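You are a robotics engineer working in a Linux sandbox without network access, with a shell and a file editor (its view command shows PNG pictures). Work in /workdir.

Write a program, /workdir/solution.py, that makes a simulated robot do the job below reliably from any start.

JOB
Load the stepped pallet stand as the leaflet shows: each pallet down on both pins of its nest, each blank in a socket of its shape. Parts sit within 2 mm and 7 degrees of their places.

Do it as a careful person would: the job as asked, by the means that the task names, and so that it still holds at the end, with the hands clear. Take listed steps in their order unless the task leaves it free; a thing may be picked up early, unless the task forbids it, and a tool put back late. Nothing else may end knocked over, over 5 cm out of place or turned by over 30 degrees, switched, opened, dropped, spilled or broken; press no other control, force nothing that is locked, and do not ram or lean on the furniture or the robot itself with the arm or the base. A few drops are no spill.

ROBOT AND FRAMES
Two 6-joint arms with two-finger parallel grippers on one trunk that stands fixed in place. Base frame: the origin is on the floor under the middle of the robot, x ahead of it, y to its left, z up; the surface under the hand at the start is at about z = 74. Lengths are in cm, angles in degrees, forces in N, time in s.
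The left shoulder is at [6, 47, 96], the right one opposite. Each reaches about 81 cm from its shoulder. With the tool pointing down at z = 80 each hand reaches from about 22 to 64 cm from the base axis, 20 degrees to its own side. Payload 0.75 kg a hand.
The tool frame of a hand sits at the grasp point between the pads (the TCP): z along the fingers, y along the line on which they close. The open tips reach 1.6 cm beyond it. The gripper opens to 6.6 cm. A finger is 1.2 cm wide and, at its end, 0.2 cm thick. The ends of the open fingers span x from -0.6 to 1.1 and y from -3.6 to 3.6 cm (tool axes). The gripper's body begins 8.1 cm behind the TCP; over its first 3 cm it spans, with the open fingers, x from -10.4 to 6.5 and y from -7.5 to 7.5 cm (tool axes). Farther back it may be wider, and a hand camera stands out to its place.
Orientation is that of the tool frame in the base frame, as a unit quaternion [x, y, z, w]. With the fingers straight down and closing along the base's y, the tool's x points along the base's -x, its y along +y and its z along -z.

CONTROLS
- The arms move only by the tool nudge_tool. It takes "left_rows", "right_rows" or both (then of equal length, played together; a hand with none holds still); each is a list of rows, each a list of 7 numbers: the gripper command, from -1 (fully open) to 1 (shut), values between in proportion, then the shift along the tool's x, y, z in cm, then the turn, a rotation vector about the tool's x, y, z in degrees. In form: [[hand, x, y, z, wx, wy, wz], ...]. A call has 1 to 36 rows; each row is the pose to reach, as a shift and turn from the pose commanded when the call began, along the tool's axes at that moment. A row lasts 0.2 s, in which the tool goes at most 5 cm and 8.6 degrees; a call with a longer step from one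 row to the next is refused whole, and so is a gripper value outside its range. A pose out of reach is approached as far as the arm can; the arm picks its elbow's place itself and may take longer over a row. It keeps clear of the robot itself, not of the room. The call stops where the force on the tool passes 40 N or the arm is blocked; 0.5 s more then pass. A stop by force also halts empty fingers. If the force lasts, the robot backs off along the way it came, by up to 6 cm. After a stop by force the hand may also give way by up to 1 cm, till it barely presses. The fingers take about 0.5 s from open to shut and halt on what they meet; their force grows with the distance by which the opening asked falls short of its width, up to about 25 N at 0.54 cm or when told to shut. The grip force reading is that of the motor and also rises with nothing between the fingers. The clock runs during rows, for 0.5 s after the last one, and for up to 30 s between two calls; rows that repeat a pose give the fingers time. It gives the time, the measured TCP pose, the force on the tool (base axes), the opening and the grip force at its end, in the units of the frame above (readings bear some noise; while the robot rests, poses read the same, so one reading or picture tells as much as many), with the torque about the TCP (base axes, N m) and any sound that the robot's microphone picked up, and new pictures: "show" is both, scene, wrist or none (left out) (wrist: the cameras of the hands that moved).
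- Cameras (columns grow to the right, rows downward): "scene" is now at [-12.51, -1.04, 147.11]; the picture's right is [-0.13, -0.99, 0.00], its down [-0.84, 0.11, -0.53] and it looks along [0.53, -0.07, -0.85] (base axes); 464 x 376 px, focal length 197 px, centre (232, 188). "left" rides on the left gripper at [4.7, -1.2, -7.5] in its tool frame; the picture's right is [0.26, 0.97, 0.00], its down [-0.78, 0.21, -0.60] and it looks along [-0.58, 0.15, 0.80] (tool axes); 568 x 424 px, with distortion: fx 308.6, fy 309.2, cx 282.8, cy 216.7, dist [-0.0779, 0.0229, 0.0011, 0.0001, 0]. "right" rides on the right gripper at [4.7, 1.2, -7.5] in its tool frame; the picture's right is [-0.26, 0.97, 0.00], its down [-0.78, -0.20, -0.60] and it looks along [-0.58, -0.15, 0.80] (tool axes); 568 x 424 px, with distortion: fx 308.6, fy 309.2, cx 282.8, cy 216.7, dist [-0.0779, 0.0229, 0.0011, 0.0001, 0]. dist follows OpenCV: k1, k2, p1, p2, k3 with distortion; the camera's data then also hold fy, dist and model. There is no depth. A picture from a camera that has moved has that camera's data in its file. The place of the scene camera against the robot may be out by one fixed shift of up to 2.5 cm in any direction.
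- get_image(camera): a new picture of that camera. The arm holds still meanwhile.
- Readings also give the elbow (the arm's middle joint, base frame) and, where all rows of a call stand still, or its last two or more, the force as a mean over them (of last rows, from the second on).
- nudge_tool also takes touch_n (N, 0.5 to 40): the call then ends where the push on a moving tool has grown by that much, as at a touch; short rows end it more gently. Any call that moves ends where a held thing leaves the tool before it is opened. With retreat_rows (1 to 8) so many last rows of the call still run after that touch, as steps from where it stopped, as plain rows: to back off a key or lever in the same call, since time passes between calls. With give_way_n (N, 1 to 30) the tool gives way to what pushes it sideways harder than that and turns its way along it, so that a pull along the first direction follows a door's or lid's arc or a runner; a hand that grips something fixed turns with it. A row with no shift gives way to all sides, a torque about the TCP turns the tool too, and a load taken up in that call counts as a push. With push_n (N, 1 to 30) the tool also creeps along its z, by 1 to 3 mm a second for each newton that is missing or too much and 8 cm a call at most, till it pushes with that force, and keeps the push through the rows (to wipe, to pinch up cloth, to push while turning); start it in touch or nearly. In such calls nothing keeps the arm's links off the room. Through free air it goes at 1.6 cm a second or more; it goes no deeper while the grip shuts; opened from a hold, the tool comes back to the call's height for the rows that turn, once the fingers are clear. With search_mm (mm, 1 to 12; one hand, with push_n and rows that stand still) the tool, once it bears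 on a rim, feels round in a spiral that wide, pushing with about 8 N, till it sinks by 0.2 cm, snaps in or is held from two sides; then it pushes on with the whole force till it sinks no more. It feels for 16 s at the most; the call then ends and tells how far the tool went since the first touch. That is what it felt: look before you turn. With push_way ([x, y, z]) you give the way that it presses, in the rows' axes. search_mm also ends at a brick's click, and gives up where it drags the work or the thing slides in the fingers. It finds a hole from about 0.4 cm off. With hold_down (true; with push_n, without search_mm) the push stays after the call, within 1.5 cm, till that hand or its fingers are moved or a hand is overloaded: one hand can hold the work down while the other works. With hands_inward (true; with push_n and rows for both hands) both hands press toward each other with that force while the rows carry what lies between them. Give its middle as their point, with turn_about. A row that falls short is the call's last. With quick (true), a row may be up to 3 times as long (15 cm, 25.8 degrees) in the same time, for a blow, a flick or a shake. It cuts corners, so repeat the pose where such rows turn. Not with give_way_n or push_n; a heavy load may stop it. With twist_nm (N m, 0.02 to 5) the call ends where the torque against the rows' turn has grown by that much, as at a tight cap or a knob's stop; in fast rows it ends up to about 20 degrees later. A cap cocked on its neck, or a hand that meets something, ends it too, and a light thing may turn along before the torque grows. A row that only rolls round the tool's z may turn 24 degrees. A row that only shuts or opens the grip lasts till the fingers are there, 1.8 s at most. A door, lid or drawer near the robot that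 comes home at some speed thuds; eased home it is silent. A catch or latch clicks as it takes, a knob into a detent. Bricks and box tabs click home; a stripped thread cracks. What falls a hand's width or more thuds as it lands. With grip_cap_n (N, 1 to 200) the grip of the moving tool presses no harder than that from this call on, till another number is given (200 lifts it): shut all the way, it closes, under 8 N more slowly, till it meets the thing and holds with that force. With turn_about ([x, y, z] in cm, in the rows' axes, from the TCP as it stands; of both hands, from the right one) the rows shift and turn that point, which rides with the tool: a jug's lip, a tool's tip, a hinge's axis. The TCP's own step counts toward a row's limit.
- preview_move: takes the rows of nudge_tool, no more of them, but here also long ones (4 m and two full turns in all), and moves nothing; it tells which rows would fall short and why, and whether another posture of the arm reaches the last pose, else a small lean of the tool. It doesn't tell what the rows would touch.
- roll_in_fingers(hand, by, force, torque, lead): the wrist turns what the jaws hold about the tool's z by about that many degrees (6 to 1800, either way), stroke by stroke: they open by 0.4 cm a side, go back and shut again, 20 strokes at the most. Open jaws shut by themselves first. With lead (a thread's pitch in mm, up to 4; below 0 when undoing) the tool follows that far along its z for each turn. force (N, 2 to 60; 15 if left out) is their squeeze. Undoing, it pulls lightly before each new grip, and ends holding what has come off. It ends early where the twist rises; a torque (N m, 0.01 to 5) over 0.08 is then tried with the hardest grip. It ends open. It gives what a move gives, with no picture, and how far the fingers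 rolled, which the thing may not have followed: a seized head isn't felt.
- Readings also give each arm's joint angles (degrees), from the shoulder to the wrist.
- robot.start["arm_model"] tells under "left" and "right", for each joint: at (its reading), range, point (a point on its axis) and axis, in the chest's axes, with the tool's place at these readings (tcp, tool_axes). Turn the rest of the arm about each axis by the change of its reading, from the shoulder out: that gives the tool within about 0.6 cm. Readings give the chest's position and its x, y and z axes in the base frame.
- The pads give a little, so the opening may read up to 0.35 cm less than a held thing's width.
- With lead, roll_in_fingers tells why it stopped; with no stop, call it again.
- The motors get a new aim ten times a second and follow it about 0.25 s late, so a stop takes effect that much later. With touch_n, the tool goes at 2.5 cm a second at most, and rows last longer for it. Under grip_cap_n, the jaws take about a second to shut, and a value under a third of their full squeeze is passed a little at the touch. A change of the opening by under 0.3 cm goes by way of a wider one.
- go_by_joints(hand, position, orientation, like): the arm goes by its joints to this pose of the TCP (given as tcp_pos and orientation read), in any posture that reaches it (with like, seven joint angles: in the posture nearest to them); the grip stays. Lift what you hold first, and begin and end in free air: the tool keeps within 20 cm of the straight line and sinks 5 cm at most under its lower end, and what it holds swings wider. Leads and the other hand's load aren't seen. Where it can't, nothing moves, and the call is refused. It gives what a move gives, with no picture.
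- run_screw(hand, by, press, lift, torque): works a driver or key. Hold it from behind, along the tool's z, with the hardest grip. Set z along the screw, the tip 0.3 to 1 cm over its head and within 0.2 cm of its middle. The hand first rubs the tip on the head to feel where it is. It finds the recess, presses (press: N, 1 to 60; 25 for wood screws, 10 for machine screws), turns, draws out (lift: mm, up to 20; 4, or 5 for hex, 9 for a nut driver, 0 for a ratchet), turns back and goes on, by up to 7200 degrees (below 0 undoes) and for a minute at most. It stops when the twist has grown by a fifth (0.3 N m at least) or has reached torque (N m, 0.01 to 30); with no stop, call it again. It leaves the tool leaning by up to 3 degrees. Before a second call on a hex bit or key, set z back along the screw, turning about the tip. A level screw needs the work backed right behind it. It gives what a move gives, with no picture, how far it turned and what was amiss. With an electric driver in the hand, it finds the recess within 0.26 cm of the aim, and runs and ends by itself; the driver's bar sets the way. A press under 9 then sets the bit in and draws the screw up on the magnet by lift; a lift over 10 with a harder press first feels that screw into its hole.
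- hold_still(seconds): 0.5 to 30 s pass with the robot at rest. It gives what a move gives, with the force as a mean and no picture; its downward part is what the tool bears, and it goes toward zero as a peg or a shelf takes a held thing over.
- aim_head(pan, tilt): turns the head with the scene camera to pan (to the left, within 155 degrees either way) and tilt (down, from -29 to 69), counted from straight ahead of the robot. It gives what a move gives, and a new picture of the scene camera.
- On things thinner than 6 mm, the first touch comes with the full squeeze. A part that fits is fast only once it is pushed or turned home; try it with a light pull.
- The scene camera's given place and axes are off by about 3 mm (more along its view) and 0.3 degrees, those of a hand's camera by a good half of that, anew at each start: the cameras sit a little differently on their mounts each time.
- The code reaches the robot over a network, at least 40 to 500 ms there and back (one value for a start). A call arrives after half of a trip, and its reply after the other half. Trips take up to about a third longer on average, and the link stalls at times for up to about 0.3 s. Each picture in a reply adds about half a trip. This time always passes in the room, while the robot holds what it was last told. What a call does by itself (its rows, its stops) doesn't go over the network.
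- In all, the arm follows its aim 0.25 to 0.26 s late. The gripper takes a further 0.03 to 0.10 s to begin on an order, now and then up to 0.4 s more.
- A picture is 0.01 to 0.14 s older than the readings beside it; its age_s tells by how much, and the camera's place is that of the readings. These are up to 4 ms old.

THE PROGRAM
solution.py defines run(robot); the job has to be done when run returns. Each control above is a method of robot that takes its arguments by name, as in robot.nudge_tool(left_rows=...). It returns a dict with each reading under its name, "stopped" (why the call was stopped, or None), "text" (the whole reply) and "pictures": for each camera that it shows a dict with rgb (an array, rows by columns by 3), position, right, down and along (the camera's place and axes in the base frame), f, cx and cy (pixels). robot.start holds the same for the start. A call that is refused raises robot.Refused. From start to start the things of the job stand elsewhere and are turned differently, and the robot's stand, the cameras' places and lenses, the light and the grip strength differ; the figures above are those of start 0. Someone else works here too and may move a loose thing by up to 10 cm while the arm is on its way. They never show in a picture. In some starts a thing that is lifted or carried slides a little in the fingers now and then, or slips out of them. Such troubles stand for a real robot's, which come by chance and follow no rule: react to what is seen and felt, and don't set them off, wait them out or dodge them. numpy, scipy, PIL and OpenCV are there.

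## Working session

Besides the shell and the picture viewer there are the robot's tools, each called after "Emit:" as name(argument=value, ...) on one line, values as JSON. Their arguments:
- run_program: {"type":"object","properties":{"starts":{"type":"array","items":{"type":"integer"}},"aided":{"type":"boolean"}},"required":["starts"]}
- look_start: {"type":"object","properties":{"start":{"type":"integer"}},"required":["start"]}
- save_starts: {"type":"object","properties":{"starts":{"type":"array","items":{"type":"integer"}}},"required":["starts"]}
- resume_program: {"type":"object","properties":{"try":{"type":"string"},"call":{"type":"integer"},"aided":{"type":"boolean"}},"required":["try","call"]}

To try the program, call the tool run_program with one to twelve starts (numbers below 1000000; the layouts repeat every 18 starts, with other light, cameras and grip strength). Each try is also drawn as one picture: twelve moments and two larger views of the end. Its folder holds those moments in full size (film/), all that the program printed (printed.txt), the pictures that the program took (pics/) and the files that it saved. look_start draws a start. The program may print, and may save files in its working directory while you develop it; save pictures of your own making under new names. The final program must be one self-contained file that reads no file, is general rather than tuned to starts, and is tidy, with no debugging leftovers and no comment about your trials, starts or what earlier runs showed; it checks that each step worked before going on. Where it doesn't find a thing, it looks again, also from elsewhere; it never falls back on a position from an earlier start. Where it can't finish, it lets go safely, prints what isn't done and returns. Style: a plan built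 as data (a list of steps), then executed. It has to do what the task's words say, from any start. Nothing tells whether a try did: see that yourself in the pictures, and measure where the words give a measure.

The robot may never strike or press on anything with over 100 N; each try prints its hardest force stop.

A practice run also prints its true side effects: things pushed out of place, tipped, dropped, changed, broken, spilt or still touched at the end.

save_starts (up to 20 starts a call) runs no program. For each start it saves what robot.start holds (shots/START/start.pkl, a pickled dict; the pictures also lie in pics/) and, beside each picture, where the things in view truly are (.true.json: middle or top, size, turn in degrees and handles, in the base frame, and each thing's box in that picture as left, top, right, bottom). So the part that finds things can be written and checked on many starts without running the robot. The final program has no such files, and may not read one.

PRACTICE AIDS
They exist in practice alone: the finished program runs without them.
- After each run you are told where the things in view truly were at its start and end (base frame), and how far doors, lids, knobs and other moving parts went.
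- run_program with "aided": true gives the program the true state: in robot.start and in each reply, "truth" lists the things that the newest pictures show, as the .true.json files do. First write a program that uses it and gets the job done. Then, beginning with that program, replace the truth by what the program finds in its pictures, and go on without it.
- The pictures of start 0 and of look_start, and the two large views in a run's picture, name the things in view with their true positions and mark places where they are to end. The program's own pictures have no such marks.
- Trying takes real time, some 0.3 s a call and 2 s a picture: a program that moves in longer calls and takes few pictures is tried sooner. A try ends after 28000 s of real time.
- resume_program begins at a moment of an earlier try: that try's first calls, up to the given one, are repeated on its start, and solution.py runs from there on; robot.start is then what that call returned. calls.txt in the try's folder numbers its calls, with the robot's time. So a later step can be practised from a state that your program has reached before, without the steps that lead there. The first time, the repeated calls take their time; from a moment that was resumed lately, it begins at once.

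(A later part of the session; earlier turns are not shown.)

```bash
cd /workdir && cat src/55_world.py src/60_grasp.py
```

```text
# ------------------------------------------------------------------ what is where

class Part:
    """A pallet or a blank.  nest is set once it is seated; proof grows with each good sight of it."""

    def __init__(self, name, place):
        self.name, self.kind, self.pose = name, KINDS[name], place
        self.nest, self.proof, self.clarity = None, 0.0, 0.0

    @property
    def middle(self):
        return carry(self.pose, self.kind.middle)


class World:
    """All that the pictures have shown of the bench."""

    CREDIBLE, SURE = 0.95, 0.3

    def __init__(self, calibration):
        self.calibration = calibration
        self.parts, self.board, self.tray = [], None, None
        self.grain = np.zeros(CHART.shape[:2], complex)
        self.looks = np.zeros(CHART.shape[:2])
        self.bare = np.zeros(CHART.shape[:2], bool)
        self.trodden = np.zeros(CHART.shape[:2], bool)  # where parts have stood
        self.mishaps = []  # poses of a hand at which something went wrong
        self.strayed = set()  # the kinds of which a part has got lost

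    @property
    def stand(self):
        return self.calibration.stand

    @property
    def bench(self):
        return self.stand[2, 3]

    def loose(self, name=None):
        return [part for part in self.parts if part.nest is None and name in (None, part.name)]

    def sure(self, name=None):
        return [part for part in self.loose(name) if part.proof >= self.SURE]

    def in_nests(self, blanks):
        return [part for part in self.parts if part.nest and part.kind.is_blank == blanks]

    def missing(self):
        """The kinds of which not all parts are known for sure."""
        return {name for name in KINDS
                if sum(part.name == name and part.proof >= self.SURE for part in self.parts) < len(NESTS) // 3}

    def seat(self, kind, nest):
        """Where a part belongs, in the stand's frame."""
        return nest_pose(*nest) @ pose((PLATE + BLANK_HEIGHT / 2) * kind.is_blank * Z)

    def place_of(self, part):
        return part.pose if part.nest is None else self.stand @ self.seat(part.kind, part.nest)

    def on_stand(self, part):
        return STAND.distance(carry(inverse(self.stand), [part.middle]) * (1, 1, 0) + Z)[0] < 0

    def seated(self, name, nest):
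        return next((part for part in self.parts if (part.name, part.nest) == (name, nest)), None)

    def loaded_stand(self, without=None):
        """The shape of the stand with all that is seated on it."""
        shape = Shape().join(STAND, np.zeros(3))
        for part in self.parts:
            if part.nest and part is not without:
                shape.join(part.kind.shape, self.seat(part.kind, part.nest)[:3, 3])
        return shape

    def floors(self):
        solids = [carry(self.stand, corners) for corners in STAND.corners if np.ptp(corners[:, 0]) > 1]
        solids += [carry(self.place_of(part), corners) for part in self.in_nests(blanks=False)
                   for corners in (part.kind.shape.corners[0], np.vstack(part.kind.shape.corners[1:]))]
        if self.tray is not None:
            solids.append(carry(self.tray, at_height(oblong(*TRAY_HALF), TRAY_FLOOR)))
        return solids

    def relief(self, without=(), layers=0):
        """The heights of things; with layers, as if every nest held a pallet (1) and a blank as well (2)."""
        if not any(self.calibration.sights.values()):
            return Relief(self.bench + 16, [])
        things = [(STAND, self.stand), (TRAY, self.tray)]
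        things += [(part.kind.shape, self.place_of(part)) for part in self.parts
                   if part not in without and part.proof > 0.15]
        solids = [carry(place, corners) for shape, place in things if place is not None for corners in shape.corners]
        loads = (at_height(oblong(4.3, 3), PALLET_HEIGHT + 0.6), at_height(oblong(2, 2.2), PLATE + BLANK_HEIGHT + 0.6))
        solids += [carry(self.stand @ nest_pose(*nest), load) for nest in NESTS for load in loads[:layers]]
        if self.board is None:
            solids += [carry(self.stand, box((19 + z / 2, 55), (-35, 35), (z,))) for z in range(2, 30, 2)]
        else:
            solids += [carry(self.board @ BOARD_FACE, box((0, BOARD_WIDTH), (y, y + 1), (0,))) for y in range(31)]
        return Relief(self.bench, [PLATFORM] + self.floors() + solids)

    def glance(self, view, camera):
        hidden = [PLATFORM] + ([] if self.board is None else [carry(self.board, BOARD.corners[0])])
        view.free = view.free & ~widened(view.covered(carry(inverse(camera), corners) for corners in hidden), 3)
        glance = Glance(view, camera, (self.loaded_stand(), self.stand), Relief(self.bench, self.floors()))
        for part in self.in_nests(blanks=False):
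            glance.discount(part.name, self.place_of(part))
        return glance

    def update(self, glance):
        """Checks the known parts against a picture and adds those that are new."""
        taken = np.zeros(glance.open.shape, bool)
        for part in self.in_nests(blanks=True):
            taken |= glance.patch(part.name, self.place_of(part))
        missed = []
        for part in sorted(self.loose(), key=lambda part: -part.proof):
            seen = glance.in_view(part.name, part.pose)
            if seen < 0.3 or glance.clarity(part.middle) < 0.7:
                continue
            find = glance.follow(part.name, part.pose)
            patch = glance.patch(part.name, find.pose)
            if find.merit > (1.45 if seen > 0.8 else 0.9) and taken[patch].sum() < 0.5 * patch.sum():
                self.confirm(part, find, glance)
                taken |= patch
            elif seen > 0.8:
                missed.append((part, find))
        seeds = [(part.name, glance.view.pixels(carry(glance.back, part.middle)), find) for part, find in missed]
        seeds += [(name, pixel, Find(None, 0.0, 0.0)) for name, pixel in glance.seeds(self.strayed)]
        near, finds = widened(taken, 5), []
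        for name, pixel, find in seeds:
            if not near[glance.view.index(pixel)]:
                finds.append((name, max(find, glance.identify(name, pixel), key=lambda find: find.merit)))
        missed = [part for part, _ in missed]
        for name, find in sorted(finds, key=lambda entry: -entry[1].merit):
            if find.merit < self.CREDIBLE or find.seen < 0.7:
                continue
            patch = glance.patch(name, find.pose)
            if taken[patch].sum() < 0.3 * patch.sum():
                taken |= patch
                part = self.adopt(name, find.pose)
                self.confirm(part, find, glance)
                missed = [other for other in missed if other is not part]
        for part in missed:
            if not taken[glance.patch(part.name, part.pose)].any():
                part.proof, part.clarity = min(part.proof, 0.5) - 0.2, 0.0
        self.parts = [part for part in self.parts if part.proof > 0]
        self.strayed &= self.missing()
        self.chart(glance)

    def adopt(self, name, place):
        """The known part that lies about there, or else a new one."""
        new = Part(name, place)
        for part in self.loose(name):
            if norm(part.middle - new.middle) < part.kind.radius:
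                return part
        self.parts.append(new)
        return new

    def confirm(self, part, find, glance):
        clarity = glance.clarity(part.middle) * find.seen ** 2 * (find.merit - 0.8)
        if clarity > 0.8 * part.clarity:
            part.pose, part.clarity = part.kind.nearest_twin(find.pose, part.pose), clarity
        failures = sum(norm(mishap[:3, 3] - part.middle) < 3 for mishap in self.mishaps)
        part.proof += max(find.merit - 1.15, 0.02 * find.merit) * find.seen ** 2 / max(failures, 1) ** 2
        if part.proof > self.SURE:
            self.trodden |= norm(CHART - part.middle[:2]) < part.kind.radius + 1.5

    def chart(self, glance):
        """Notes where the bench shows edges at the height of the tray's rim, and where it is bare."""
        pixels, seen = glance.from_above(TRAY_RIM)
        seen &= cv2.remap(glance.open.astype(np.uint8), pixels, None, cv2.INTER_NEAREST) > 0
        seen = ~widened(~seen, 1)
        grain = grain_of(cv2.remap(blurred(glance.view.tone, 1.2), pixels, None, cv2.INTER_LINEAR), 9)
        self.grain += seen * grain
        self.looks += seen
        shade = cv2.remap(glance.shade.astype(np.float32), pixels, None, cv2.INTER_LINEAR)
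        self.bare |= seen & (abs(grain) < 0.3) & (abs(shade) < 0.2)

    def find_tray(self):
        grain = (self.grain / np.maximum(self.looks, 1)).astype(np.complex64)
        blanks = np.median([part.middle[:2] for part in self.parts if part.kind.is_blank] + [self.stand[:2, 3]], axis=0)
        half, matches = int(norm(TRAY_HALF) / CHART_CELL) + 2, []
        for yaw in np.arange(-90, 90, 1.5):
            turned = pose(turn=yaw * Z)
            cells = np.rint(carry(turned, TRAY.points)[:, :2] / CHART_CELL).astype(int) + half
            ways = carry(turned, TRAY.ways)
            rim = np.zeros((2 * half + 1,) * 2, np.complex64)
            rim[tuple(cells.T)] = np.square(ways[:, 0] - 1j * ways[:, 1]) / len(cells)
            score = sum(cv2.filter2D(np.ascontiguousarray(half_of(grain)), -1, np.ascontiguousarray(half_of(rim)),
                                     borderType=cv2.BORDER_CONSTANT) for half_of in (np.real, np.imag))
            score = blurred(score, 1) * (norm(CHART - blanks) < 30)
            cell = np.unravel_index(score.argmax(), score.shape)
            matches.append((score[cell], pose((*CHART[cell], self.bench)) @ turned))
        score, tray = max(matches, key=lambda match: match[0])
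        self.tray_score = score  # DEV
        self.tray = tray if score > 0.3 else None

    def spots(self, part, shoulders, count=8):
        """Free places for a part, among the other parts and within easy reach from some shoulders."""
        free = np.zeros(self.bare.shape, np.uint8)
        cv2.fillConvexPoly(free, cv2.convexHull(np.argwhere(self.trodden)[:, ::-1].astype(np.int32)), 1)
        relief = self.relief(without=[part])
        heights = relief.under(CHART)
        free &= (self.bare | self.trodden) & (heights < self.bench + TRAY_FLOOR + 0.05)
        elbow_room, head_room = (cv2.distanceTransform(mask.astype(np.uint8), cv2.DIST_L2, 5) * CHART_CELL
                                 for mask in (free, heights < self.bench + 4))
        cost = sum(np.maximum(abs(norm(CHART - shoulder[:2]) - 46), 7) for shoulder in shoulders)
        cost += 0.1 * norm(CHART - part.middle[:2]) - 2 * np.minimum(elbow_room, 8) - np.minimum(head_room, 11)
        cost[elbow_room < part.kind.radius + 0.8] = np.inf
        spots = []
        while len(spots) < count and cost.min() < np.inf:
            cell = np.unravel_index(cost.argmin(), cost.shape)
            spots.append(np.r_[CHART[cell], heights[cell]])
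            cost[norm(CHART - CHART[cell]) < 5] = np.inf
        return spots
# ------------------------------------------------------------------ choosing grasps

Grasp = namedtuple("Grasp", "tool width cost")  # tool is the tool's pose in the part's frame
Move = namedtuple("Move", "cost arm grasp opening goal")  # goal is the part's pose while it is held there
PAD = TIP - 0.3 * Z
PITCHES = (0, 10, 20, 30, 37.5, 45, 52.5, 60, 75, 90, 127.5, 135, 142.5, 160, 180)
ASKEW = unit(np.array([way for way in itertools.product((-1, 0, 1), repeat=3) if any(way)]))
TRANSFER = 10.0


def grasps_of(kind):
    """The ways to hold a part, short of those that its symmetry adds."""
    grasps, pinch = [], FINGERS_DOWN @ pose(-PAD)
    for bearing, width, low, high, cost in kind.holds:
        by_plate = width == BY_PLATE[1]
        for pitch in {wrap(sign * pitch) for pitch in PITCHES for sign in (-1, 1)}:
            if abs(pitch) > (180 if by_plate else 90 if kind.is_blank else 53):
                continue
            sine, cosine = np.sin(np.radians(pitch)), np.cos(np.radians(pitch))
            inset = 0.3 + 0.5 * abs(sine * cosine) + 0.3 * abs(cosine)
            level = low + inset if cosine > 0.4 else (low + high) / 2
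            contacts = [(-0.35 * sine ** 3 * kind.is_blank, level, 0)]
            if by_plate and 25 < abs(pitch) < 100:
                contacts.append((1.8 * np.sign(pitch), level, 3.6))
            if kind.is_blank and cosine > 0.4:
                contacts.append((contacts[0][0], 1.2, 3.6))
            grasps += [Grasp(pose(turn=(bearing - 90) * Z) @ pose((x, 0, z), pitch * Y) @ pinch, width, cost + extra)
                       for x, z, extra in contacts]
    if kind.is_blank:
        grasps += [Grasp(pose(turn=bearing * Z) @ pose(turn=90 * X) @ pose(back * Z) @ pinch, BLANK_HEIGHT, 1 + 5 * back)
                   for bearing in range(0, 720 // len(kind.twins), 10) for back in (0, 0.6)]
    else:
        grasps += [Grasp(pose((PIN_OFFSET, side, PLATE / 2), bearing * Z) @ pose(turn=90 * X) @ pinch, PLATE, 3)
                   for side, bearings in ((-1.2, range(15, 76, 15)), (1.2, range(90, 166, 15))) for bearing in bearings]
    return grasps


GRASPS = {name: grasps_of(kind) for name, kind in KINDS.items()}


def strain(arm, tools):
    """How awkward each pose is for the arm by itself; infinite where it is out of the question."""
    lean, slant = np.degrees(np.arccos(np.clip(-tools[..., 2, 2], -1, 1))), abs(tools[..., 2, 1])
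    leeway = arm.leeway(tools)
    cost = (lean / 32) ** 2 + 12 * slant + 3 * np.maximum(1 - leeway / 16, 0) ** 2
    return np.where((leeway > 2) & (lean < 63) & (slant < 0.4), cost, np.inf)


def crowding(arm, tools, width, relief):
    """The cost of the lack of room at each pose, and the opening with which the fingers best go there."""
    cost, opening = np.full(len(tools), np.inf), np.full(len(tools), width + 0.8)
    for play, costs in ((1.8, (np.inf, 3.5, 0.3, 0)), (0.8, (np.inf, 6, 2.5, 2.5))):
        left = np.flatnonzero(cost > 3)
        new = np.array(costs)[relief.room(arm, tools[left], width + play)]
        opening[left[new < cost[left]]] = width + play
        cost[left] = np.minimum(cost[left], new)
    return cost, opening


class Planner:
    """Finds the cheapest chain of grasps, with stops on the bench, that takes a part to its seat."""

    def __init__(self, world, arms, part, relief):
        self.world, self.arms, self.part, self.relief = world, arms, part, relief
        self.ways = list(itertools.product(arms, GRASPS[part.name]))
        self.places, self.to_go, self.costs = np.zeros((0, 4, 4)), np.zeros(0), np.zeros((len(self.ways), 0))
        self.has_seat = self.has_stops = False

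    def options(self, arm, grasp, places, tries=24, slop=0):
        """For each place: the cost of holding the part there, the symmetry used, and the fingers' opening."""
        twins = self.part.kind.twins
        tools = places[:, None] @ (twins @ grasp.tool)
        cost, opening = strain(arm, tools), np.zeros(tools.shape[:2])
        for mishap in self.world.mishaps:
            alike = np.einsum("...ij,ij", tools[..., :3, :3], mishap[:3, :3]) > 2.9
            cost += (norm(tools[..., :3, 3] - mishap[:3, 3]) < 3) * (1 + 4 * alike)
        cost[cost.argsort(axis=1).argsort(axis=1) >= tries] = np.inf
        able = np.isfinite(cost)
        if able.any():
            extra, opening[able] = crowding(arm, tools[able], grasp.width + 0.03 * slop, self.relief)
            cost[able] += extra
        best = cost.argmin(axis=1)
        return cost.min(axis=1), twins[best], opening[np.arange(len(places)), best]

    def table(self, places, tries=24, slop=0):
        return np.array([self.options(arm, grasp, places, tries, slop)[0] for arm, grasp in self.ways])

    def aim_at(self, nest):
        self.places, self.to_go = self.world.stand @ [self.world.seat(self.part.kind, nest)], np.zeros(1)
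        self.costs = self.table(self.places) + [[2 * grasp.cost] for _, grasp in self.ways]
        self.has_seat = True

    def allow_stops(self):
        """Adds places on the bench: as stops on the way to the seat, or as ends if there is none."""
        kind, end = self.part.kind, self.places[0] if self.has_seat else self.world.stand
        shoulders = [min((arm.linkage.shoulder for arm in self.arms), key=lambda shoulder: norm(shoulder - place[:3, 3]))
                     for place in (self.part.pose, end)]
        upright = tilt_of(kind.nearest_twin(self.part.pose, np.eye(4))) < 20
        frames = attitudes(kind, kind.rests[:1 if upright else None], 22.5)
        stops = np.array([moved(frame, spot + kind.depth(frame) * Z) for spot in self.world.spots(self.part, shoulders)
                          for frame in frames])
        if self.has_stops or not len(stops):
            return
        self.has_stops = True
        self.places = np.concatenate([self.places, stops])
        self.costs = np.hstack([self.costs, self.table(stops, 3)])
        self.to_go = np.r_[self.to_go, 5 * (abs(stops[:, 2, 2]) < 0.9) + (np.inf if self.has_seat else 0)]
        for _ in range(3):
            self.to_go = np.minimum(self.to_go, (self.costs + self.onward()[:, None]).min(axis=0))

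    def onward(self):
        """For each way to hold the part, the cost of getting it from the hand to its end."""
        return (self.costs + self.to_go).min(axis=1, initial=np.inf) + [TRANSFER + grasp.cost for _, grasp in self.ways]

    def first_move(self, slop=0):
        """The best way to take the part; with slop, one in which the closing fingers turn it by so many degrees."""
        middle, tipping = self.part.middle, 0.7 if self.part.kind.is_blank else 0.35
        turns = np.unique(slop * ASKEW * (tipping, tipping, 1), axis=0)
        places = np.array([pose(middle, turn) @ pose(-middle) @ self.part.pose for turn in turns])
        totals = self.table(places, slop=slop) + self.onward()[:, None]
        way, place = np.unravel_index(totals.argmin(), totals.shape)
        arm, grasp = self.ways[way]
        _, twins, openings = self.options(arm, grasp, places[[place]], slop=slop)
        return Move(totals.min(), arm, grasp._replace(tool=twins[0] @ grasp.tool), openings[0], places[place])

    def next_move(self, arm, grasp):
        """Where best to put the part as it is held now, and whether that is its seat."""
        shift, turn = gap(inverse(grasp.tool), arm.hold)
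        slid = norm(shift) > 0.45 or norm(turn) > 4
        grasp = grasp._replace(tool=inverse(arm.hold)) if slid else grasp
        while True:
            costs, twins, openings = self.options(arm, grasp, pose(0.3 * slid * Z) @ self.places)
            costs[:int(self.has_seat)] += 2 * grasp.cost
            costs += self.to_go
            if costs.min(initial=np.inf) < np.inf:
                best = costs.argmin()
                return Move(costs[best], arm, grasp, openings[best], self.places[best] @ twins[best]), best < self.has_seat
            count = len(self.places)
            self.allow_stops()
            if len(self.places) == count:
                return None, False
```

```bash
cd /workdir && cat src/70_scout.py src/90_run.py dev/tracer.py
```

```text
# ------------------------------------------------------------------ looking around

BENCH_HEIGHT = 74.0


class Scout:
    """Takes the hands from place to place and keeps the world up to date with what they see."""

    def __init__(self, robot):
        self.robot = robot
        self.calibration = Calibration(BENCH_HEIGHT)
        self.world = World(self.calibration)
        self.arms = [Arm(robot, side, self.calibration) for side in ("right", "left")]
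        self.lookouts = {arm: lookouts(arm, BENCH_HEIGHT) for arm in self.arms}
        self.parked, self.colours = set(), {}

    def go(self, arm, goal):
        load = carry(arm.hold, arm.load.kind.corners) if arm.load else np.zeros((0, 3))
        arm.follow(route(arm, goal, self.world.relief(layers=0 if arm.load else 2), load), 0.7 if arm.load else 1, 2)

    def park(self, arm):
        if arm not in self.parked:
            self.go(arm, pose(arm.linkage.shoulder * (1, 1.15, 1) + (24, 0, 4)) @ FINGERS_DOWN)
            self.parked.add(arm)

    def travel(self, arm, goal):
        """Brings one hand to a pose, with the other out of its way."""
        for other in self.arms:
            if other is not arm:
                self.park(other)
        self.parked.discard(arm)
        self.go(arm, goal)

    def look(self, arm, picture=None):
        """Takes a picture; gives it, less what the hand holds, and the pose of the camera."""
        view = arm.view(picture)
        if arm.load:
            self.check_hold(arm, view)
            held = view.covered(carry(inverse(arm.mount) @ arm.hold, corners) for corners in arm.load.kind.shape.corners)
            view.free = view.free & ~widened(held, 4)
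        fit = self.sight_stand(arm, view)
        camera = arm.camera if fit is None else self.world.stand @ inverse(fit.pose)
        trace("look", n=self.robot.n, side=arm.side, joints=arm.joints, camera=camera, believed=arm.camera, fit=fit and tuple(fit), mount=arm.mount, opening=arm.opening, load=arm.load and arm.load.name, hold=arm.hold, stand=self.world.stand, values=self.calibration.values, parts=[(p.name, p.pose, p.nest, p.proof) for p in self.world.parts], board=self.world.board, tray=self.world.tray)  # DEV
        log("  look", arm.side, *((fit.share, fit.count, np.r_[gap(arm.tool, camera @ inverse(arm.mount))]) if fit else ()))  # DEV
        return view, camera

    def sight_stand(self, arm, view):
        """Fits the stand to a picture; a good sight of it also improves the calibration."""
        if len(self.calibration.sights[arm.side]) < 3:
            fit = find_stand(view, arm.camera, self.world.bench)
        else:
            expected = inverse(arm.camera) @ self.world.stand
            shape = self.world.loaded_stand()
            fit = view.fit(shape, expected, [0.3] * 3 + [0.5] * 3, (7, 4, 2))
            if fit.share < 0.55 or fit.count < 150:
                return None
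        if fit and fit.count > 900 and not arm.touching and not arm.load:
            self.calibration.add(arm, fit)
        return fit

    def check_hold(self, arm, view):
        """Finds how the part lies in the fingers now, which is as before unless the picture shows otherwise."""
        kind, back = arm.load.kind, inverse(arm.mount)
        others = [(self.world.loaded_stand(), inverse(arm.camera) @ self.world.stand)]

        def settle(guess, anchor):
            slack = (0.12, 0.05, 0.12, 0.5, 0.5, 0.5)
            fit = view.fit(kind.contour, guess, slack, (5, 3, 2), others, anchor, arm.hold[:3, :3])
            return fit._replace(share=(fit.share + view.fit(kind.shape, fit.pose, [1e-3] * 6, (3,), others).share) / 2)

        fit = settle(back @ arm.hold, back @ arm.taken)
        log("  hold", fit.share, fit.count, np.r_[gap(arm.taken, arm.mount @ fit.pose)], arm.opening)  # DEV
        if fit.share < (0.76 if kind.is_blank else 0.58):
            guesses = [back @ pose(PAD, swing * Y) @ pose(-PAD) @ arm.hold for swing in (0, -6, 6, -12, 12, -20, 20, -30, 30)]
            starts = [view.fit(kind.shape, guess, (0.5, 0.06, 0.5, 0.7, 8, 0.7), (10, 5, 3), others, guesses[0], arm.hold[:3, :3])
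                      for guess in guesses[:1] + view.search(kind.shape, guesses, 1.0, others)[:3]]
            slid = max((settle(start.pose, start.pose) for start in starts), key=lambda fit: fit.share)
            doubt = 0.08 + 0.2 * norm(carry(arm.mount @ slid.pose @ inverse(arm.hold), PAD) - PAD)
            log("  SLID" if slid.share > fit.share + doubt else "  slid?", fit.share, slid.share, np.r_[gap(arm.taken, arm.mount @ slid.pose)])  # DEV
            if slid.share > fit.share + doubt:
                fit, arm.taken = slid, arm.mount @ slid.pose
        arm.hold = arm.mount @ fit.pose

    def glance(self, arm):
        return self.world.glance(*self.look(arm))

    def clear_lookouts(self, arm):
        return self.lookouts[arm][self.world.relief(layers=2).room(arm, self.lookouts[arm], arm.WIDEST) == 3]

    def find_stand(self):
        for arm in self.arms:
            self.look(arm, self.robot.start["pictures"][arm.side])
        for x, arm, out in itertools.product((32, 44), self.arms, (25, 5, 45)):
            if any(self.calibration.sights.values()):
                return
            self.travel(arm, pose((x, out * np.sign(arm.linkage.shoulder[1]), BENCH_HEIGHT + 31)) @ FINGERS_DOWN)
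            self.look(arm)
        raise Trouble("the stand is nowhere to be seen")

    def calibrate(self):
        """Looks at the stand with each hand from a few unlike postures."""
        self.arms.sort(key=lambda arm: norm(arm.linkage.shoulder - self.world.stand[:3, 3]))
        for arm in self.arms[::-1]:
            relief, sights, tried = self.world.relief(), self.calibration.sights[arm.side], [arm.joints]
            tools = self.clear_lookouts(arm)
            merit = np.sqrt(sharpness(arm, tools, carry(self.world.stand, SCREWS + 0.1 * Z), relief)).mean(axis=1)
            while len(sights) < 3:
                if len(tried) > 9:
                    raise Trouble(f"the {arm.side} hand does not see the stand well")
                novelty = norm((arm.linkage.angles(tools)[:, None] - tried) * (1, 1, 1, 1, 1, 0.4)).min(axis=1)
                score = 10 * merit / merit.max() + np.minimum(novelty, 50) / 15 - 0.7 * effort(arm, tools)
                self.travel(arm, tools[score.argmax()])
                self.look(arm)
                tried.append(arm.joints)

    def read_leaflet(self):
        world, arm = self.world, self.arms[0]
        points = carry(world.stand, [(29 + 0.55 * z, y, z) for z in (2, 7) for y in range(-24, -5, 3)])
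        tools = self.clear_lookouts(arm)
        facing = world.stand[:3, :3] @ unit(0.55 * Z - X)
        sharp = np.minimum(sharpness(arm, tools, points, Relief(world.bench, world.floors()), facing), 9)
        weights = np.ones(len(points))
        for _ in range(8):
            best = (sharp @ weights / weights.sum() - 0.3 * effort(arm, tools)).argmax()
            self.travel(arm, tools[best])
            reading = read_leaflet(*self.look(arm), world.bench)
            if reading:
                world.board, self.colours = reading
                return
            weights *= np.where(sharp[best] > 0, 0.3, 1)
            sharp[best] = 0
        raise Trouble("the leaflet cannot be read")

    def scan(self, points, weights, detail, least, finished=lambda: False, study=None):
        """Looks at weighted points, with detail pixels to the cm, while a picture brings the least weight."""
        relief, outlooks = self.world.relief(), []
        for arm in self.arms:
            tools = self.clear_lookouts(arm)
            outlooks.append((arm, tools, sharpness(arm, tools, points, relief) > detail))
        while not finished():
            choices = []
            for arm, tools, seen in outlooks:
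                gains = seen @ weights
                worth = np.where(gains >= least, gains, 0) / (4 + effort(arm, tools) + 3 * (arm in self.parked))
                choices.append((worth.max(), arm, tools[worth.argmax()], seen[worth.argmax()]))
            worth, arm, tool, seen = max(choices, key=lambda choice: choice[0])
            if not worth:
                return
            self.travel(arm, tool)
            if arm.opening < arm.WIDEST - 0.3:
                arm.jaws(arm.WIDEST)
            (study or self.world.update)(self.glance(arm))
            weights = weights * ~seen

    def ground(self):
        """Points just over the bench within the arms' reach, and how near each is to the stand."""
        cells = CHART[::6, ::6].reshape(-1, 2)
        reach = np.min([norm(cells - arm.linkage.shoulder[:2]) for arm in self.arms], axis=0)
        cells = cells[(reach < 78) & (cells[:, 0] > PLATFORM[:, 0].max())]
        points = np.c_[cells, Relief(self.world.bench, self.world.floors()).under(cells) + 1.5]
        ahead, aside, _ = carry(inverse(self.world.stand), points).T
        return points, np.exp(-(ahead / 28) ** 4 - (aside / 58) ** 6)

    def take_stock(self):
        points, nearness = self.ground()
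        self.scan(points, nearness * (points[:, 2] < self.world.bench + 2), 6, 8)
        self.world.find_tray()
        self.search(KINDS)
        log("stock", [p.name[:2] + " %.1f" % p.proof for p in self.world.parts], self.world.tray_score)  # DEV

    def search(self, names, around=None):
        """Looks for missing parts: where one was last seen, at doubtful finds, then everywhere."""
        def found():
            return self.world.missing().isdisjoint(names)

        points, nearness = self.ground()
        for detail in (8, 11):
            if around is not None and not found():
                self.scan(points, np.exp(-0.5 * (norm((points - around)[:, :2]) / detail) ** 2), detail, 2, found)
            doubtful = [part.middle + Z for part in self.world.loose()
                        if part.name in self.world.missing() and part.proof < World.SURE]
            if doubtful and not found():
                self.scan(np.array(doubtful), np.ones(len(doubtful)), detail + 3, 1, found)
            if not found():
                self.scan(points, nearness + 0.1, detail, 60 / detail, found)
# ------------------------------------------------------------------ the plan

Step = namedtuple("Step", "what action arguments", defaults=[()])


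def plan(scout, loader):
    """The steps of the job: all pallets, then all blanks, each from the top step down."""
    steps = [Step("find the stand", scout.find_stand),
             Step("calibrate the arms", scout.calibrate),
             Step("read the leaflet", scout.read_leaflet),
             Step("find the parts", scout.take_stock)]
    for sort in ("pallet", "blank"):
        steps.append(Step("fetch out hemmed-in parts", loader.make_room))
        steps += [Step(f"seat the {sort} of nest {'ABC'[row]}-{column + 1}", loader.load, ((row, column), sort == "blank"))
                  for row, column in NESTS[::-1]]
    steps.append(Step("inspect the stand", loader.inspect))
    return steps + [Step(f"withdraw the {arm.side} hand", scout.park, (arm,)) for arm in scout.arms]


def give_up(scout, loader):
    """Sets down what is held and takes the hands away, as far as that can be done."""
    for step in [Step("let go", loader.recover)] * 3 + [Step("withdraw", scout.park, (arm,)) for arm in scout.arms]:
        with contextlib.suppress(*loader.faults):
            step.action(*step.arguments)


def run(robot):
    cv2.setNumThreads(1)
    robot = _Rec(robot)  # DEV
    scout = Scout(robot)
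    loader = Loader(scout)
    steps = plan(scout, loader)
    for done, step in enumerate(steps):
        log("STEP", step.what)  # DEV
        try:
            step.action(*step.arguments)
        except loader.faults as fault:
            log("FAILED", __import__("traceback").format_exc())  # DEV
            give_up(scout, loader)
            print(f"Stopped: {fault}. Not done: " + "; ".join(left.what for left in steps[done:]))
            return
    print("The stand is loaded.")
import pickle as _pk, time as _tm, os as _os
_TR=[None]
def trace(kind,**k):
    if _TR[0]: _pk.dump((kind,k),_TR[0]);_TR[0].flush()
class _Rec:
    def __init__(s,r):
        s.r=r;s.start=r.start;s.Refused=r.Refused;s.n=0;s.t=0;s.truth={}
        if 'arm_model' not in s.start: s.start['arm_model']=_pk.load(open('/workdir/shots/0/start.pkl','rb'))['arm_model']
        _REC[0]=s;_TR[0]=open('trace.pkl','wb');s.note('start',{},r.start)
    def note(s,name,k,o):
        o=dict(o);s.t=o.get('time',s.t)
        if o.get('pictures'): o['pictures']={c:{**p,'rgb':cv2.imencode('.webp',p['rgb'],[cv2.IMWRITE_WEBP_QUALITY,101])[1] if 0 else cv2.imencode('.jpg',p['rgb'],[cv2.IMWRITE_JPEG_QUALITY,97,cv2.IMWRITE_JPEG_SAMPLING_FACTOR,cv2.IMWRITE_JPEG_SAMPLING_FACTOR_444])[1]} for c,p in o['pictures'].items()}
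        trace('call',n=s.n,name=name,args=k,reply=o,wall=_tm.time(),cpu=_tm.process_time())
    def __getattr__(s,name):
        def f(**k):
            o=getattr(s.r,name)(**k);s.n+=1;s.note(name,k,o);return o
        return f
_REC=[None,None]
def log(*a):
    if _REC[0] is None: return
    if _REC[1] is None: _REC[1]=open('out.txt','w');np.set_printoptions(precision=2,suppress=True,linewidth=200)
    print(_REC[0].n,'%.0f'%_REC[0].t,*[('%.2f'%x if isinstance(x,(float,np.floating)) else x) for x in a],file=_REC[1],flush=True)
```

```bash
cd /workdir && cat src/80_loader.py dev/exp10.py
```

```text
# ------------------------------------------------------------------ handling the parts

Aim = namedtuple("Aim", "foot shift turn")  # the middle of a held part's underside, and its way to its seat


def descent(shift):
    """Rows that make the sideways part of a shift at once, and go down slowly."""
    count = 3 + int(abs(shift[2]) / 0.25)
    return np.linspace(shift * (1, 1, 1 / count), shift, count)


class Loader:
    """Picks the parts up and seats them."""

    def __init__(self, scout):
        self.scout, self.world = scout, scout.world
        self.faults = (Trouble, scout.robot.Refused, ValueError, RuntimeError, cv2.error)
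        self.begun = None  # the part in work and the move that takes it

    def wanted(self, nest, is_blank):
        colour = self.scout.colours[nest]
        return BLANK_FOR[colour] if is_blank else colour

    def persist(self, stage):
        """Repeats a stage, and makes good what goes wrong in it, until it tells that all is done."""
        trouble = Trouble("the work makes no headway")
        for _ in range(16):
            try:
                self.recover()
                if stage():
                    return
            except self.faults as fault:
                trouble = fault
                log("TROUBLE", fault, "" if isinstance(fault, Trouble) else __import__("traceback").format_exc())  # DEV
        raise trouble

    def make_room(self):
        """Fetches out the parts that could not be reached past the loaded stand."""
        self.persist(lambda: not self.transfer([part for part in self.world.sure() if self.hemmed_in(part)]))

    def hemmed_in(self, part):
        relief = self.world.relief(self.world.loose(), 1 + part.kind.is_blank)
        return Planner(self.world, self.scout.arms, part, relief).table(part.pose[None]).min() == np.inf

    def load(self, nest, is_blank):
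        name = self.wanted(nest, is_blank)
        self.persist(lambda: self.world.seated(name, nest) or self.advance(name, nest))

    def advance(self, name, nest):
        """Takes a part of some kind one stage toward a nest, or else takes away what hinders that."""
        if not self.world.sure(name):
            self.scout.search([name])
        parts = self.world.sure(name) or sorted(self.world.loose(name), key=lambda part: part.proof)[-1:]
        urgent = [part for part in parts if self.world.on_stand(part) or self.hemmed_in(part)]
        neighbours = [other for other in self.world.sure()
                      if other.name != name and any(norm(other.middle - part.middle) < 10 for part in parts)]
        if not (self.transfer(urgent, nest) or self.transfer(parts, nest) or self.transfer(neighbours)):
            for part in parts:
                self.lose(part)
            raise Trouble(f"no {KINDS[name].name} can be taken")

    def choose(self, parts, nest):
        """The first move for the one of some parts that is best taken, and its planner."""
        planners = [Planner(self.world, self.scout.arms, part, self.world.relief([part])) for part in parts]
        for planner in planners if nest else ():
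            planner.aim_at(nest)
        if all(planner.first_move().cost > 17 for planner in planners):
            for planner in planners:
                planner.allow_stops()
        for slop in (0, 8, 16, 24) if planners else ():
            move, planner = min(((planner.first_move(slop), planner) for planner in planners), key=lambda pair: pair[0].cost)
            if move.cost < np.inf:
                log("PICK", planner.part.name, nest, move.arm.side, planner.part.middle, "cost", move.cost, "slop", slop, "width", move.grasp.width, "opening", move.opening, "lean", 180 - tilt_of(move.goal @ move.grasp.tool))  # DEV
                return move, planner
        return None, None

    def transfer(self, parts, nest=None):
        """Takes one of some parts toward a nest, or to a free place; tells whether it saw a way to."""
        move, planner = self.choose(parts, nest)
        if move:
            self.begun = planner.part, move
            if self.pick(planner.part, move):
                self.put(planner, move, nest)
            self.begun = None
        return bool(move)

    def recover(self):
        """After a trouble, gets the working hand clear and empty, and looks for the part anew."""
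        if not self.begun:
            return
        part, move = self.begun
        arm = move.arm
        if arm.load:
            arm.jaws(0)
        elif arm.opening > 0.3:
            arm.jaws(max(arm.opening + 0.5 * (arm.grip > 0.9), move.opening))
        arm.slide(raised(arm, arm.tool, 4), 0.25)
        if arm.load:
            self.put(Planner(self.world, self.scout.arms, part, self.world.relief()), move, None)
        else:
            self.lose(part)
        self.begun = None

    def lose(self, part):
        log("LOST", part.name, part.middle)  # DEV
        if part in self.world.parts:
            self.world.parts.remove(part)
        self.world.strayed.add(part.name)
        self.scout.search([part.name], part.middle)

    def mishap(self, move, what):
        self.world.mishaps.append(move.goal @ move.grasp.tool)
        return Trouble(what)

    def pick(self, part, move):
        """Takes a part up, unless a closer look shows that the move has to be planned anew."""
        arm, grasp, planned = move.arm, move.grasp, part.pose
        askew = inverse(planned) @ move.goal
        self.scout.travel(arm, raised(arm, move.goal @ grasp.tool, 6))
        arm.jaws(max(arm.opening, move.opening))
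        glance, part.clarity = self.scout.glance(arm), 0.0
        self.world.update(glance)
        shift, turn = gap(planned, part.pose)
        log("  hover", np.r_[shift, turn], part.clarity, glance.in_view(part.name, planned))  # DEV
        if not part.clarity and glance.in_view(part.name, planned) > 0.6 and glance.pinpoint(part.name, planned).share < 0.6:
            raise self.mishap(move, "the part is not where it was")
        if norm(shift) > 1.2 or norm(turn) > 12:
            return False
        tool = part.pose @ askew @ grasp.tool
        arm.set_opening(move.opening)
        arm.slide(raised(arm, tool, carry(part.pose, part.kind.corners)[:, 2].max() - carry(tool, TIP)[2] + 0.7
                         + abs(tool[2, 1]) * move.opening / 2), 0.25)
        glance = self.scout.glance(arm)
        if any(self.sits(part, nest, glance) for nest in NESTS if self.wanted(nest, part.kind.is_blank) == part.name):
            return False
        fit = max((glance.pinpoint(part.name, place) for place in (part.pose, glance.follow(part.name, part.pose).pose)),
                  key=lambda fit: fit.share)
        log("  close", np.r_[gap(part.pose, fit.pose)], fit.share, fit.count)  # DEV
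        if fit.share < 0.45:
            raise self.mishap(move, "the part is not under the hand")
        part.pose = levelled(part.kind, fit.pose) if is_flat(part.kind, fit.pose) else fit.pose
        if arm.lower(part.pose @ askew @ grasp.tool, 0.2) > 0.5:
            raise self.mishap(move, "the fingers met something")
        arm.jaws(0)
        log("  shut", arm.opening, np.r_[gap(arm.tool, part.pose @ askew @ grasp.tool)])  # DEV
        if abs(arm.opening + 0.1 - grasp.width) > 0.3:
            raise self.mishap(move, "the fingers did not close on the part")
        self.world.parts = [other for other in self.world.parts if other is not part]
        shift, turn = gap(inverse(grasp.tool), inverse(arm.tool) @ part.pose @ askew)
        arm.load = part
        arm.hold = arm.taken = moved(inverse(grasp.tool), shift * (1, 0, 1), turn * Y)
        arm.slide(raised(arm, arm.tool, 2.5), 0.3)
        return True

    def put(self, planner, taking, nest):
        """Seats the held part or sets it down; where it was, if there is no better place."""
        self.scout.look(taking.arm)
        move, is_seat = planner.next_move(taking.arm, taking.grasp)
        move = move or taking
        log("PUT", is_seat, move.goal[:3, 3], "cost", move.cost, "opening", move.opening, "lean", 180 - tilt_of(move.goal @ move.grasp.tool))  # DEV
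        if is_seat:
            self.insert(move, nest)
        else:
            self.set_down(move)

    def sight(self, arm, nest):
        """Looks at the held part and at its seat."""
        _, camera = self.scout.look(arm)
        kind, place = arm.load.kind, camera @ inverse(arm.mount) @ arm.hold
        seat = kind.nearest_twin(self.world.stand @ self.world.seat(kind, nest), place)
        foot = -kind.depth(seat) * seat[2, :3]
        aim = Aim(carry(place, foot), carry(seat, foot) - carry(place, foot), gap(place, seat)[1])
        log("  sight", aim.shift, aim.turn, arm.reply[arm.side + "_wrist_force"])  # DEV
        return aim

    def line_up(self, arm, nest, depth):
        """Brings the held part to just over the mouth of its seat."""
        aim = self.sight(arm, nest)
        for clearance in (0.9, 0.5, 0.35, 0.28, 0.22, 0.2):
            shift = aim.shift + (depth + clearance) * Z
            if norm(aim.turn) > 2 or norm(shift[:2]) > 0.4:
                arm.slide(pose(aim.foot + shift, aim.turn) @ pose(-aim.foot) @ arm.tool, 0.2)
            else:
                arm.creep(aim.foot, descent(np.minimum(shift, (9, 9, 0))), aim.turn)
            aim = self.sight(arm, nest)
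            if norm(aim.shift[:2]) < 0.065 and norm(aim.turn) < 2 and clearance < 0.6:
                break
        return aim

    def insert(self, move, nest):
        arm, part = move.arm, move.arm.load
        depth = PALLET_HEIGHT - PLATE if part.kind.is_blank else PIN_HEIGHT
        self.scout.travel(arm, raised(arm, move.goal @ move.grasp.tool, depth + 2))
        for attempt in range(4):
            aim = self.line_up(arm, nest, depth)
            floor = arm.tool[2, 3] + aim.shift[2]
            arm.creep(aim.foot, descent(aim.shift + (depth - 0.7) * Z), aim.turn)
            log("  entered", depth - (arm.tool[2, 3] - floor))  # DEV
            for radius in (0.12, 0.22, 0.32)[:2 + attempt]:
                if arm.tool[2, 3] - floor > depth - 0.35:
                    arm.creep(aim.foot, np.vstack([at_height(polygon(radius, 12), -0.1), -0.1 * Z]))
                    log("  WIGGLED", depth - (arm.tool[2, 3] - floor))  # DEV
            if arm.tool[2, 3] - floor < depth - 0.25:
                arm.creep(aim.foot, descent((floor - arm.tool[2, 3] - 0.25) * Z))
                log("  down", arm.tool[2, 3] - floor)  # DEV
                if self.sight(arm, nest).shift[2] > -0.35:
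                    break
            arm.slide(moved(arm.tool, (floor + depth + 1.5 - arm.tool[2, 3]) * Z), 0.15)
        else:
            raise self.mishap(move, "the part does not go down into its seat")
        self.release(move)
        if not self.sits(part, nest, self.scout.glance(arm)):
            raise self.mishap(move, "the part does not sit right")

    def sits(self, part, nest, glance):
        """Whether a picture shows a part down in a nest; if so, it counts as seated there."""
        seat = self.world.stand @ self.world.seat(part.kind, nest)
        if norm(gap(seat, part.pose)[0]) > 2.5 or self.world.seated(part.name, nest) not in (None, part):
            return False
        fit = glance.pinpoint(part.name, seat, [(self.world.loaded_stand(part), glance.back @ self.world.stand)])
        shift, turn = gap(seat, part.kind.nearest_twin(fit.pose, seat))
        across = norm(np.cross(shift, unit(gap(glance.camera, seat)[0])))  # a picture tells little about distance
        painted = glance.painted[glance.patch(part.name, seat) & glance.view.free]
        log("  seated", part.name, nest, np.r_[shift, turn], across, fit.share, fit.count, painted.sum() / (len(painted) + 1))  # DEV
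        if fit.count < 40 or fit.share < 0.45 or across > 0.16 or norm(shift) > 0.4 or norm(turn) > 6:
            return False
        if (painted.mean() > 0.5) == part.kind.is_blank:
            return False
        part.pose, part.nest, part.proof = seat, nest, 1.0
        self.world.parts += [part] * (part not in self.world.parts)
        return True

    def release(self, move):
        arm, part = move.arm, move.arm.load
        part.pose, part.clarity, part.proof, arm.load = arm.tool @ arm.hold, 0.0, 1.0, None
        self.world.parts.append(part)
        arm.jaws(move.opening)
        clear = moved(arm.tool, 2.2 * Z)
        arm.follow(arm.linkage.angles(np.vstack([straight(arm.tool, clear), straight(clear, raised(arm, clear, 1.5))])), 0.25, 1)

    def set_down(self, move):
        arm, part = move.arm, move.arm.load
        self.scout.travel(arm, raised(arm, move.goal @ move.grasp.tool, 4))
        self.world.update(self.scout.glance(arm))
        if any(norm(other.middle - carry(move.goal, part.kind.middle)) < part.kind.radius + 1 for other in self.world.sure()):
            raise Trouble("the place is not free any more")
        short = arm.lower(moved(move.goal @ inverse(arm.hold), -0.3 * Z), 0.15)
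        log("  lowered", short)  # DEV
        if short > 0.9:
            raise self.mishap(move, "the part does not come down on the bench")
        self.release(move)
        self.world.update(self.scout.glance(arm))

    def inspect(self):
        """Looks the whole stand over, and loads anew what is not seen to sit right."""
        doubted = [part for part in self.world.parts if part.nest]

        def study(glance):
            doubted[:] = [part for part in doubted if not self.sits(part, part.nest, glance)]

        for detail in (10, 13, 16):
            if doubted:
                points = np.array([part.middle + 3.5 * Z for part in doubted])
                self.scout.scan(points, np.ones(len(points)), detail, 1, lambda: not doubted, study)
        log("DOUBTED", [(part.name, part.nest) for part in doubted])  # DEV
        for part in sorted(doubted, key=lambda part: part.kind.is_blank):
            nest, part.nest = part.nest, None
            self.load(nest, part.kind.is_blank)
# practice only: lets go of the load now and then while it is carried, and goes on after a failed step
_play,_travel,_plan,_D=Arm.play,Scout.travel,plan,{'rng':None,'on':False}
def _dplay(s,c):
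    if _D['on'] and s.load and len(c)>4:
        _D['on']=False;k=_D['rng'].integers(2,len(c)-1);c=np.vstack([c,[c[-1]]*2]);load,s.load=s.load,None;c=c[:k+4]
        if k>20: _play(s,c[:k-9]);c=c[k-10:];k=10
        aims=s.linkage.tool(c);rows=[[1 if i+1<k else -1,*st[:3,3].tolist(),*turn_of(st).tolist()] for i,st in enumerate(inverse(aims[0])@aims[1:])]
        s.reply=s.robot.nudge_tool(**{s.side+'_rows':rows+[rows[-1]]*2});s.command=c[-1];s.load=load;log('INJECTED',load.name,aims[k][:3,3]);_play(s,np.array([c[-1]]*4));raise Trouble('injected, still held')
    _play(s,c)
def _dtravel(s,arm,goal):
    if _D['rng'] is None: _D['rng']=np.random.default_rng(int(s.robot.start['pictures']['scene']['rgb'].sum()))
    _D['on']=bool(arm.load) and _D['rng'].random()<.25;_travel(s,arm,goal);_D['on']=False
Arm.play,Scout.travel=_dplay,_dtravel
def plan(scout,loader):
    def soft(st):
        def f(*a):
            try: st.action(*a)
            except loader.faults as e: log('FAILED',st.what,e)
        return st._replace(action=f)
    return [soft(st) if st.what.startswith('seat') else st for st in _plan(scout,loader)]
_adv=Loader.advance
def _dadv(s,name,nest):
    if _D.get((name,nest),0)>1 or KINDS[name].is_blank and not s.world.seated(s.wanted(nest,False),nest): raise Trouble('given up')
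    try: return _adv(s,name,nest)
    except Trouble as e:
        if 'can be taken' in str(e): _D[name,nest]=_D.get((name,nest),0)+1
        raise
Loader.advance=_dadv
```

```bash
cd /workdir && cat dev/show.py dev/lib.py dev/ed.py dev/hold.py dev/hold2.py dev/sum.sh; ls runs | tr '\n' ' '; df -h . | tail -1
```

```text
from lib import *
# usage: show.py rundir n1,n2,.. [cols] [scale] [raw]
def looks(d):
    T=load(d);P={}
    for k,e in T:
        if k=='call' and e['reply'].get('pictures'): P[e['n']]=e['reply']['pictures']
    return {e['n']:{**e,'pic':P[e['n']][e['side']]} for k,e in T if k=='look'}
def items_of(e):
    b=inverse(e['camera']);it=[(STAND,b@e['stand'])]
    if e['load']: it.append((KINDS[e['load']].shape,inverse(e['mount'])@e['hold']))
    for n,p,nest,pr in e['parts']:
        it.append((KINDS[n].shape,b@(p if nest is None else e['stand']@nest_pose(*nest)@pose((PLATE+BLANK_HEIGHT/2)*KINDS[n].is_blank*Z))))
    return it
_ARMS={}
def restore(d,e):
    '''world, arm and view as they were at a look'''
    if d not in _ARMS:
        st=pickle.load(open(d+'/trace.pkl','rb'))[1]['reply'];st['pictures']={k:pic(p) for k,p in st['pictures'].items()}
        class Rb: start=st
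        cal=Calibration(74.);_ARMS[d]=cal,{k:Arm(Rb,k,cal) for k in('right','left')}
    cal,arms=_ARMS[d];cal.values=e['values'];cal.sights['right']=[1];W=World(cal);W.board,W.tray=e['board'],e['tray'];a=arms[e['side']]
    for n,p,nest,pr in e['parts']: q=Part(n,p);q.nest=nest;q.proof=pr;W.parts.append(q)
    a.reply={**a.reply,a.side+'_gripper_width':e['opening']};W.arms=list(arms.values())
    return W,a,a.view(pic(e['pic']))
if __name__=='__main__':
    d=sys.argv[1];d=d if os.path.isdir(d) else 'runs/'+d;L=looks(d);ns=[min(L,key=lambda m:abs(m-int(n))) for n in sys.argv[2].split(',')]
    cols=int(sys.argv[3]) if len(sys.argv)>3 else 2;sc=float(sys.argv[4]) if len(sys.argv)>4 else 1.4;ims=[]
    for n in ns:
        e=L[n];v=View(pic(e['pic']));ims.append(overlay(v,[] if len(sys.argv)>5 else items_of(e),sc=sc))
    mont(ims,'/tmp/m.png',cols,1,ns)
import glob,pickle,sys,os,json
sys.path.insert(0,'/workdir/dev')
from mont import mont,scat
for _f in sorted(glob.glob('/workdir/src/*.py')):
    exec(compile(open(_f).read(),_f,'exec'))
np.set_printoptions(precision=2,suppress=True,linewidth=170)
def overlay(view,items,sc=3,box=None):
    im=cv2.resize(view.rgb,None,fx=sc,fy=sc,interpolation=cv2.INTER_CUBIC)
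    for k,(shape,fr) in enumerate(items):
        _,px,n=view.outline(shape,fr,[o for j,o in enumerate(items) if j!=k])
        for p in px: cv2.circle(im,tuple(np.rint(((p+.5)*sc-.5)*16).astype(int)),14,[(255,255,0),(255,0,255),(0,255,255)][k%3],-1,cv2.LINE_AA,4)
    if box is not None:
        x0,y0,x1,y1=[max(0,int(v*sc)) for v in box];im=im[y0:y1,x0:x1]
    return im
def parfit(build,par,obs,iters=4,fixed=()):
    """obs: list of [view,frame]"""
    names=[k for k in par if k not in fixed]
    for it in range(iters):
        sh=build(**par);pert=[build(**{**par,k:par[k]+1e-4}) for k in names]
        n=len(names);H=np.zeros((n+6*len(obs),)*2);b=np.zeros(len(H))
        for i,o in enumerate(obs):
            v=o[0];f=v.fit(sh,o[1],[2]*3+[10]*3,(4,2) if it==0 else (2,));o[1]=fr=f.pose
            P,px,nr=v.outline(sh,fr);keep=v.kept;off,w=v.crossings(px,nr,3);eye=inverse(fr)[:3,3]
            bl=1.5 if it<iters-3 else 0.7
            be=w*np.exp(-.5*(off/bl)**2);be*=w/(be.sum(1,keepdims=True)+.15)
            J=np.zeros((len(P),len(H)))
            for j,s in enumerate(pert):
                Q=s.edges(eye)[0]
                if len(Q)==len(sh.edges(eye)[0]): J[:,j]=((v.pixels(carry(fr,Q[keep]))-px)*nr).sum(1)*1e4
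            for j in range(6):
                d=np.eye(6)[j]*1e-4;J[:,n+6*i+j]=((v.pixels(carry(fr@pose(d[:3],d[3:]),P))-px)*nr).sum(1)*1e4
            H+=J.T@(J*be.sum(1)[:,None]);b+=J.T@(be*off).sum(1)
        H+=np.eye(len(H))*np.r_[np.full(n,30),np.full(len(H)-n,.01)]
        x=np.linalg.solve(H,b)
        for j,k in enumerate(names): par[k]=float(par[k]+x[j])
        for i,o in enumerate(obs): o[1]=o[1]@pose(x[n+6*i:n+6*i+3],x[n+6*i+3:n+6*i+6])
    sd=np.sqrt(np.diag(np.linalg.inv(H)))*.5
    print(' '.join('%s=%.3f(%.3f)'%(k,par[k],sd[j]) for j,k in enumerate(names)))
    return par
exec(open('/workdir/dev/tracer.py').read())
def load(d):
    out=[];f=open(os.path.join(d,'trace.pkl'),'rb')
    while True:
        try:out.append(pickle.load(f))
        except Exception:return out
def pic(p): return {**p,'rgb':cv2.imdecode(p['rgb'],1)}
NAME={'red p':'red','green':'green','blue ':'blue','round':'brass','hexag':'steel','small':'aluminium'}
def fake_arms(s,cal):
    class Rb: start=pickle.load(open(f'/workdir/shots/{s%18}/start.pkl','rb'))
    return {k:Arm(Rb,k,cal) for k in('left','right')}
def sub(p,a,b):
    p='/workdir/src/'+p;s=open(p).read();assert s.count(a)==1,(p,a,s.count(a));open(p,'w').write(s.replace(a,b))
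def between(p,a,b,new):
    p='/workdir/src/'+p;s=open(p).read();assert s.count(a)==1,(p,a,s.count(a));i=s.index(a);j=s.index(b,i+1) if b else len(s);open(p,'w').write(s[:i]+new+s[j:])
from show import *
rng=np.random.default_rng(0);R=[]
for d in sys.argv[2:]:
    L=looks(d);sc=Scout.__new__(Scout);first=None
    for n in sorted(L):
        e=L[n]
        if not e['load']: first=None;continue
        W,a,v=restore(d,e);sc.world=W;a.load=Part(e['load'],None);k=0 if first is None else k+1
        if first is None: first=a.hold=a.taken=e['hold']
        sh=[];globals()['log']=lambda *x:sh.append(x);import lib;lib.log=log
        t=a.taken;sc.check_hold(a,v);good=a.hold;r=dict(name=e['load'],share=sh[0][1],false=a.taken is not t,n=n,d=d);a.taken=t
        if r['false']: print(d,n,e['load'],sh[-1]);good=a.hold=t
        if k in(1,2):
            sw=rng.uniform(-20,20);s=rng.normal(0,.3,3)*(1,0,1);a.hold=a.taken=pose(PAD+s,sw*Y)@pose(-PAD)@good;sc.check_hold(a,v);sc.check_hold(a,v)
            x,y=gap(good,a.hold);r['err']=(norm(np.cross(x,unit(good[:3,3]-a.mount[:3,3]))),norm(x),norm(y));a.hold=good;a.taken=t
        a.load=None;R.append(r)
pickle.dump(R,open(sys.argv[1],'wb'))
from lib import *
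R=pickle.load(open('/tmp/a.pkl','rb'))+pickle.load(open('/tmp/b.pkl','rb'))
for n in KINDS:
    Q=[r for r in R if r['name']==n];E=np.array([r['err'] for r in Q if 'err' in r]);print(n[:5],len(Q),'share',np.percentile([r['share'] for r in Q],[0,10,50]),'false',sum(r['false'] for r in Q),'refound',len(E),np.median(E,0),np.percentile(E,90,axis=0),(E[:,2]>4).mean().round(2))
#!/bin/sh
# summary of a run number
for d in $(ls -d /workdir/runs/$1_start* | sort -V); do f=$d/out.txt; echo "== $(basename $d) picks $(grep -c PICK $f) wig $(grep -c WIGG $f) sights $(grep -c ' sight ' $f) last: $(grep STEP $f | tail -1)"; grep -E "TROUBLE|LOST|SLID|FAILED|DOUBTED \[\(" $f | cut -c1-${2:-100} | head -${3:-12}; done
002_start9 003_start0 004_start0 004_start18 005_start0 006_start3 007_start0 007_start1 007_start2 007_start4 007_start5 007_start6 007_start7 007_start8 007_start9 008_start10 008_start11 008_start12 008_start13 008_start14 008_start15 008_start16 008_start17 008_start3 009_start0 009_start3 010_start0 010_start1 010_start2 011_start1 012_start0 012_start1 012_start2 013_start0 013_start1 013_start12 013_start13 013_start16 013_start17 013_start2 013_start4 013_start8 014_start0 014_start1 014_start2 014_start4 015_start0 016_start1 016_start10 016_start11 016_start14 016_start15 016_start2 016_start3 016_start6 016_start7 016_start9 017_start18 017_start22 017_start23 017_start26 017_start29 017_start30 017_start31 017_start33 017_start34 017_start35 /dev/vda        252G  4.9G   77G   7% /
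```

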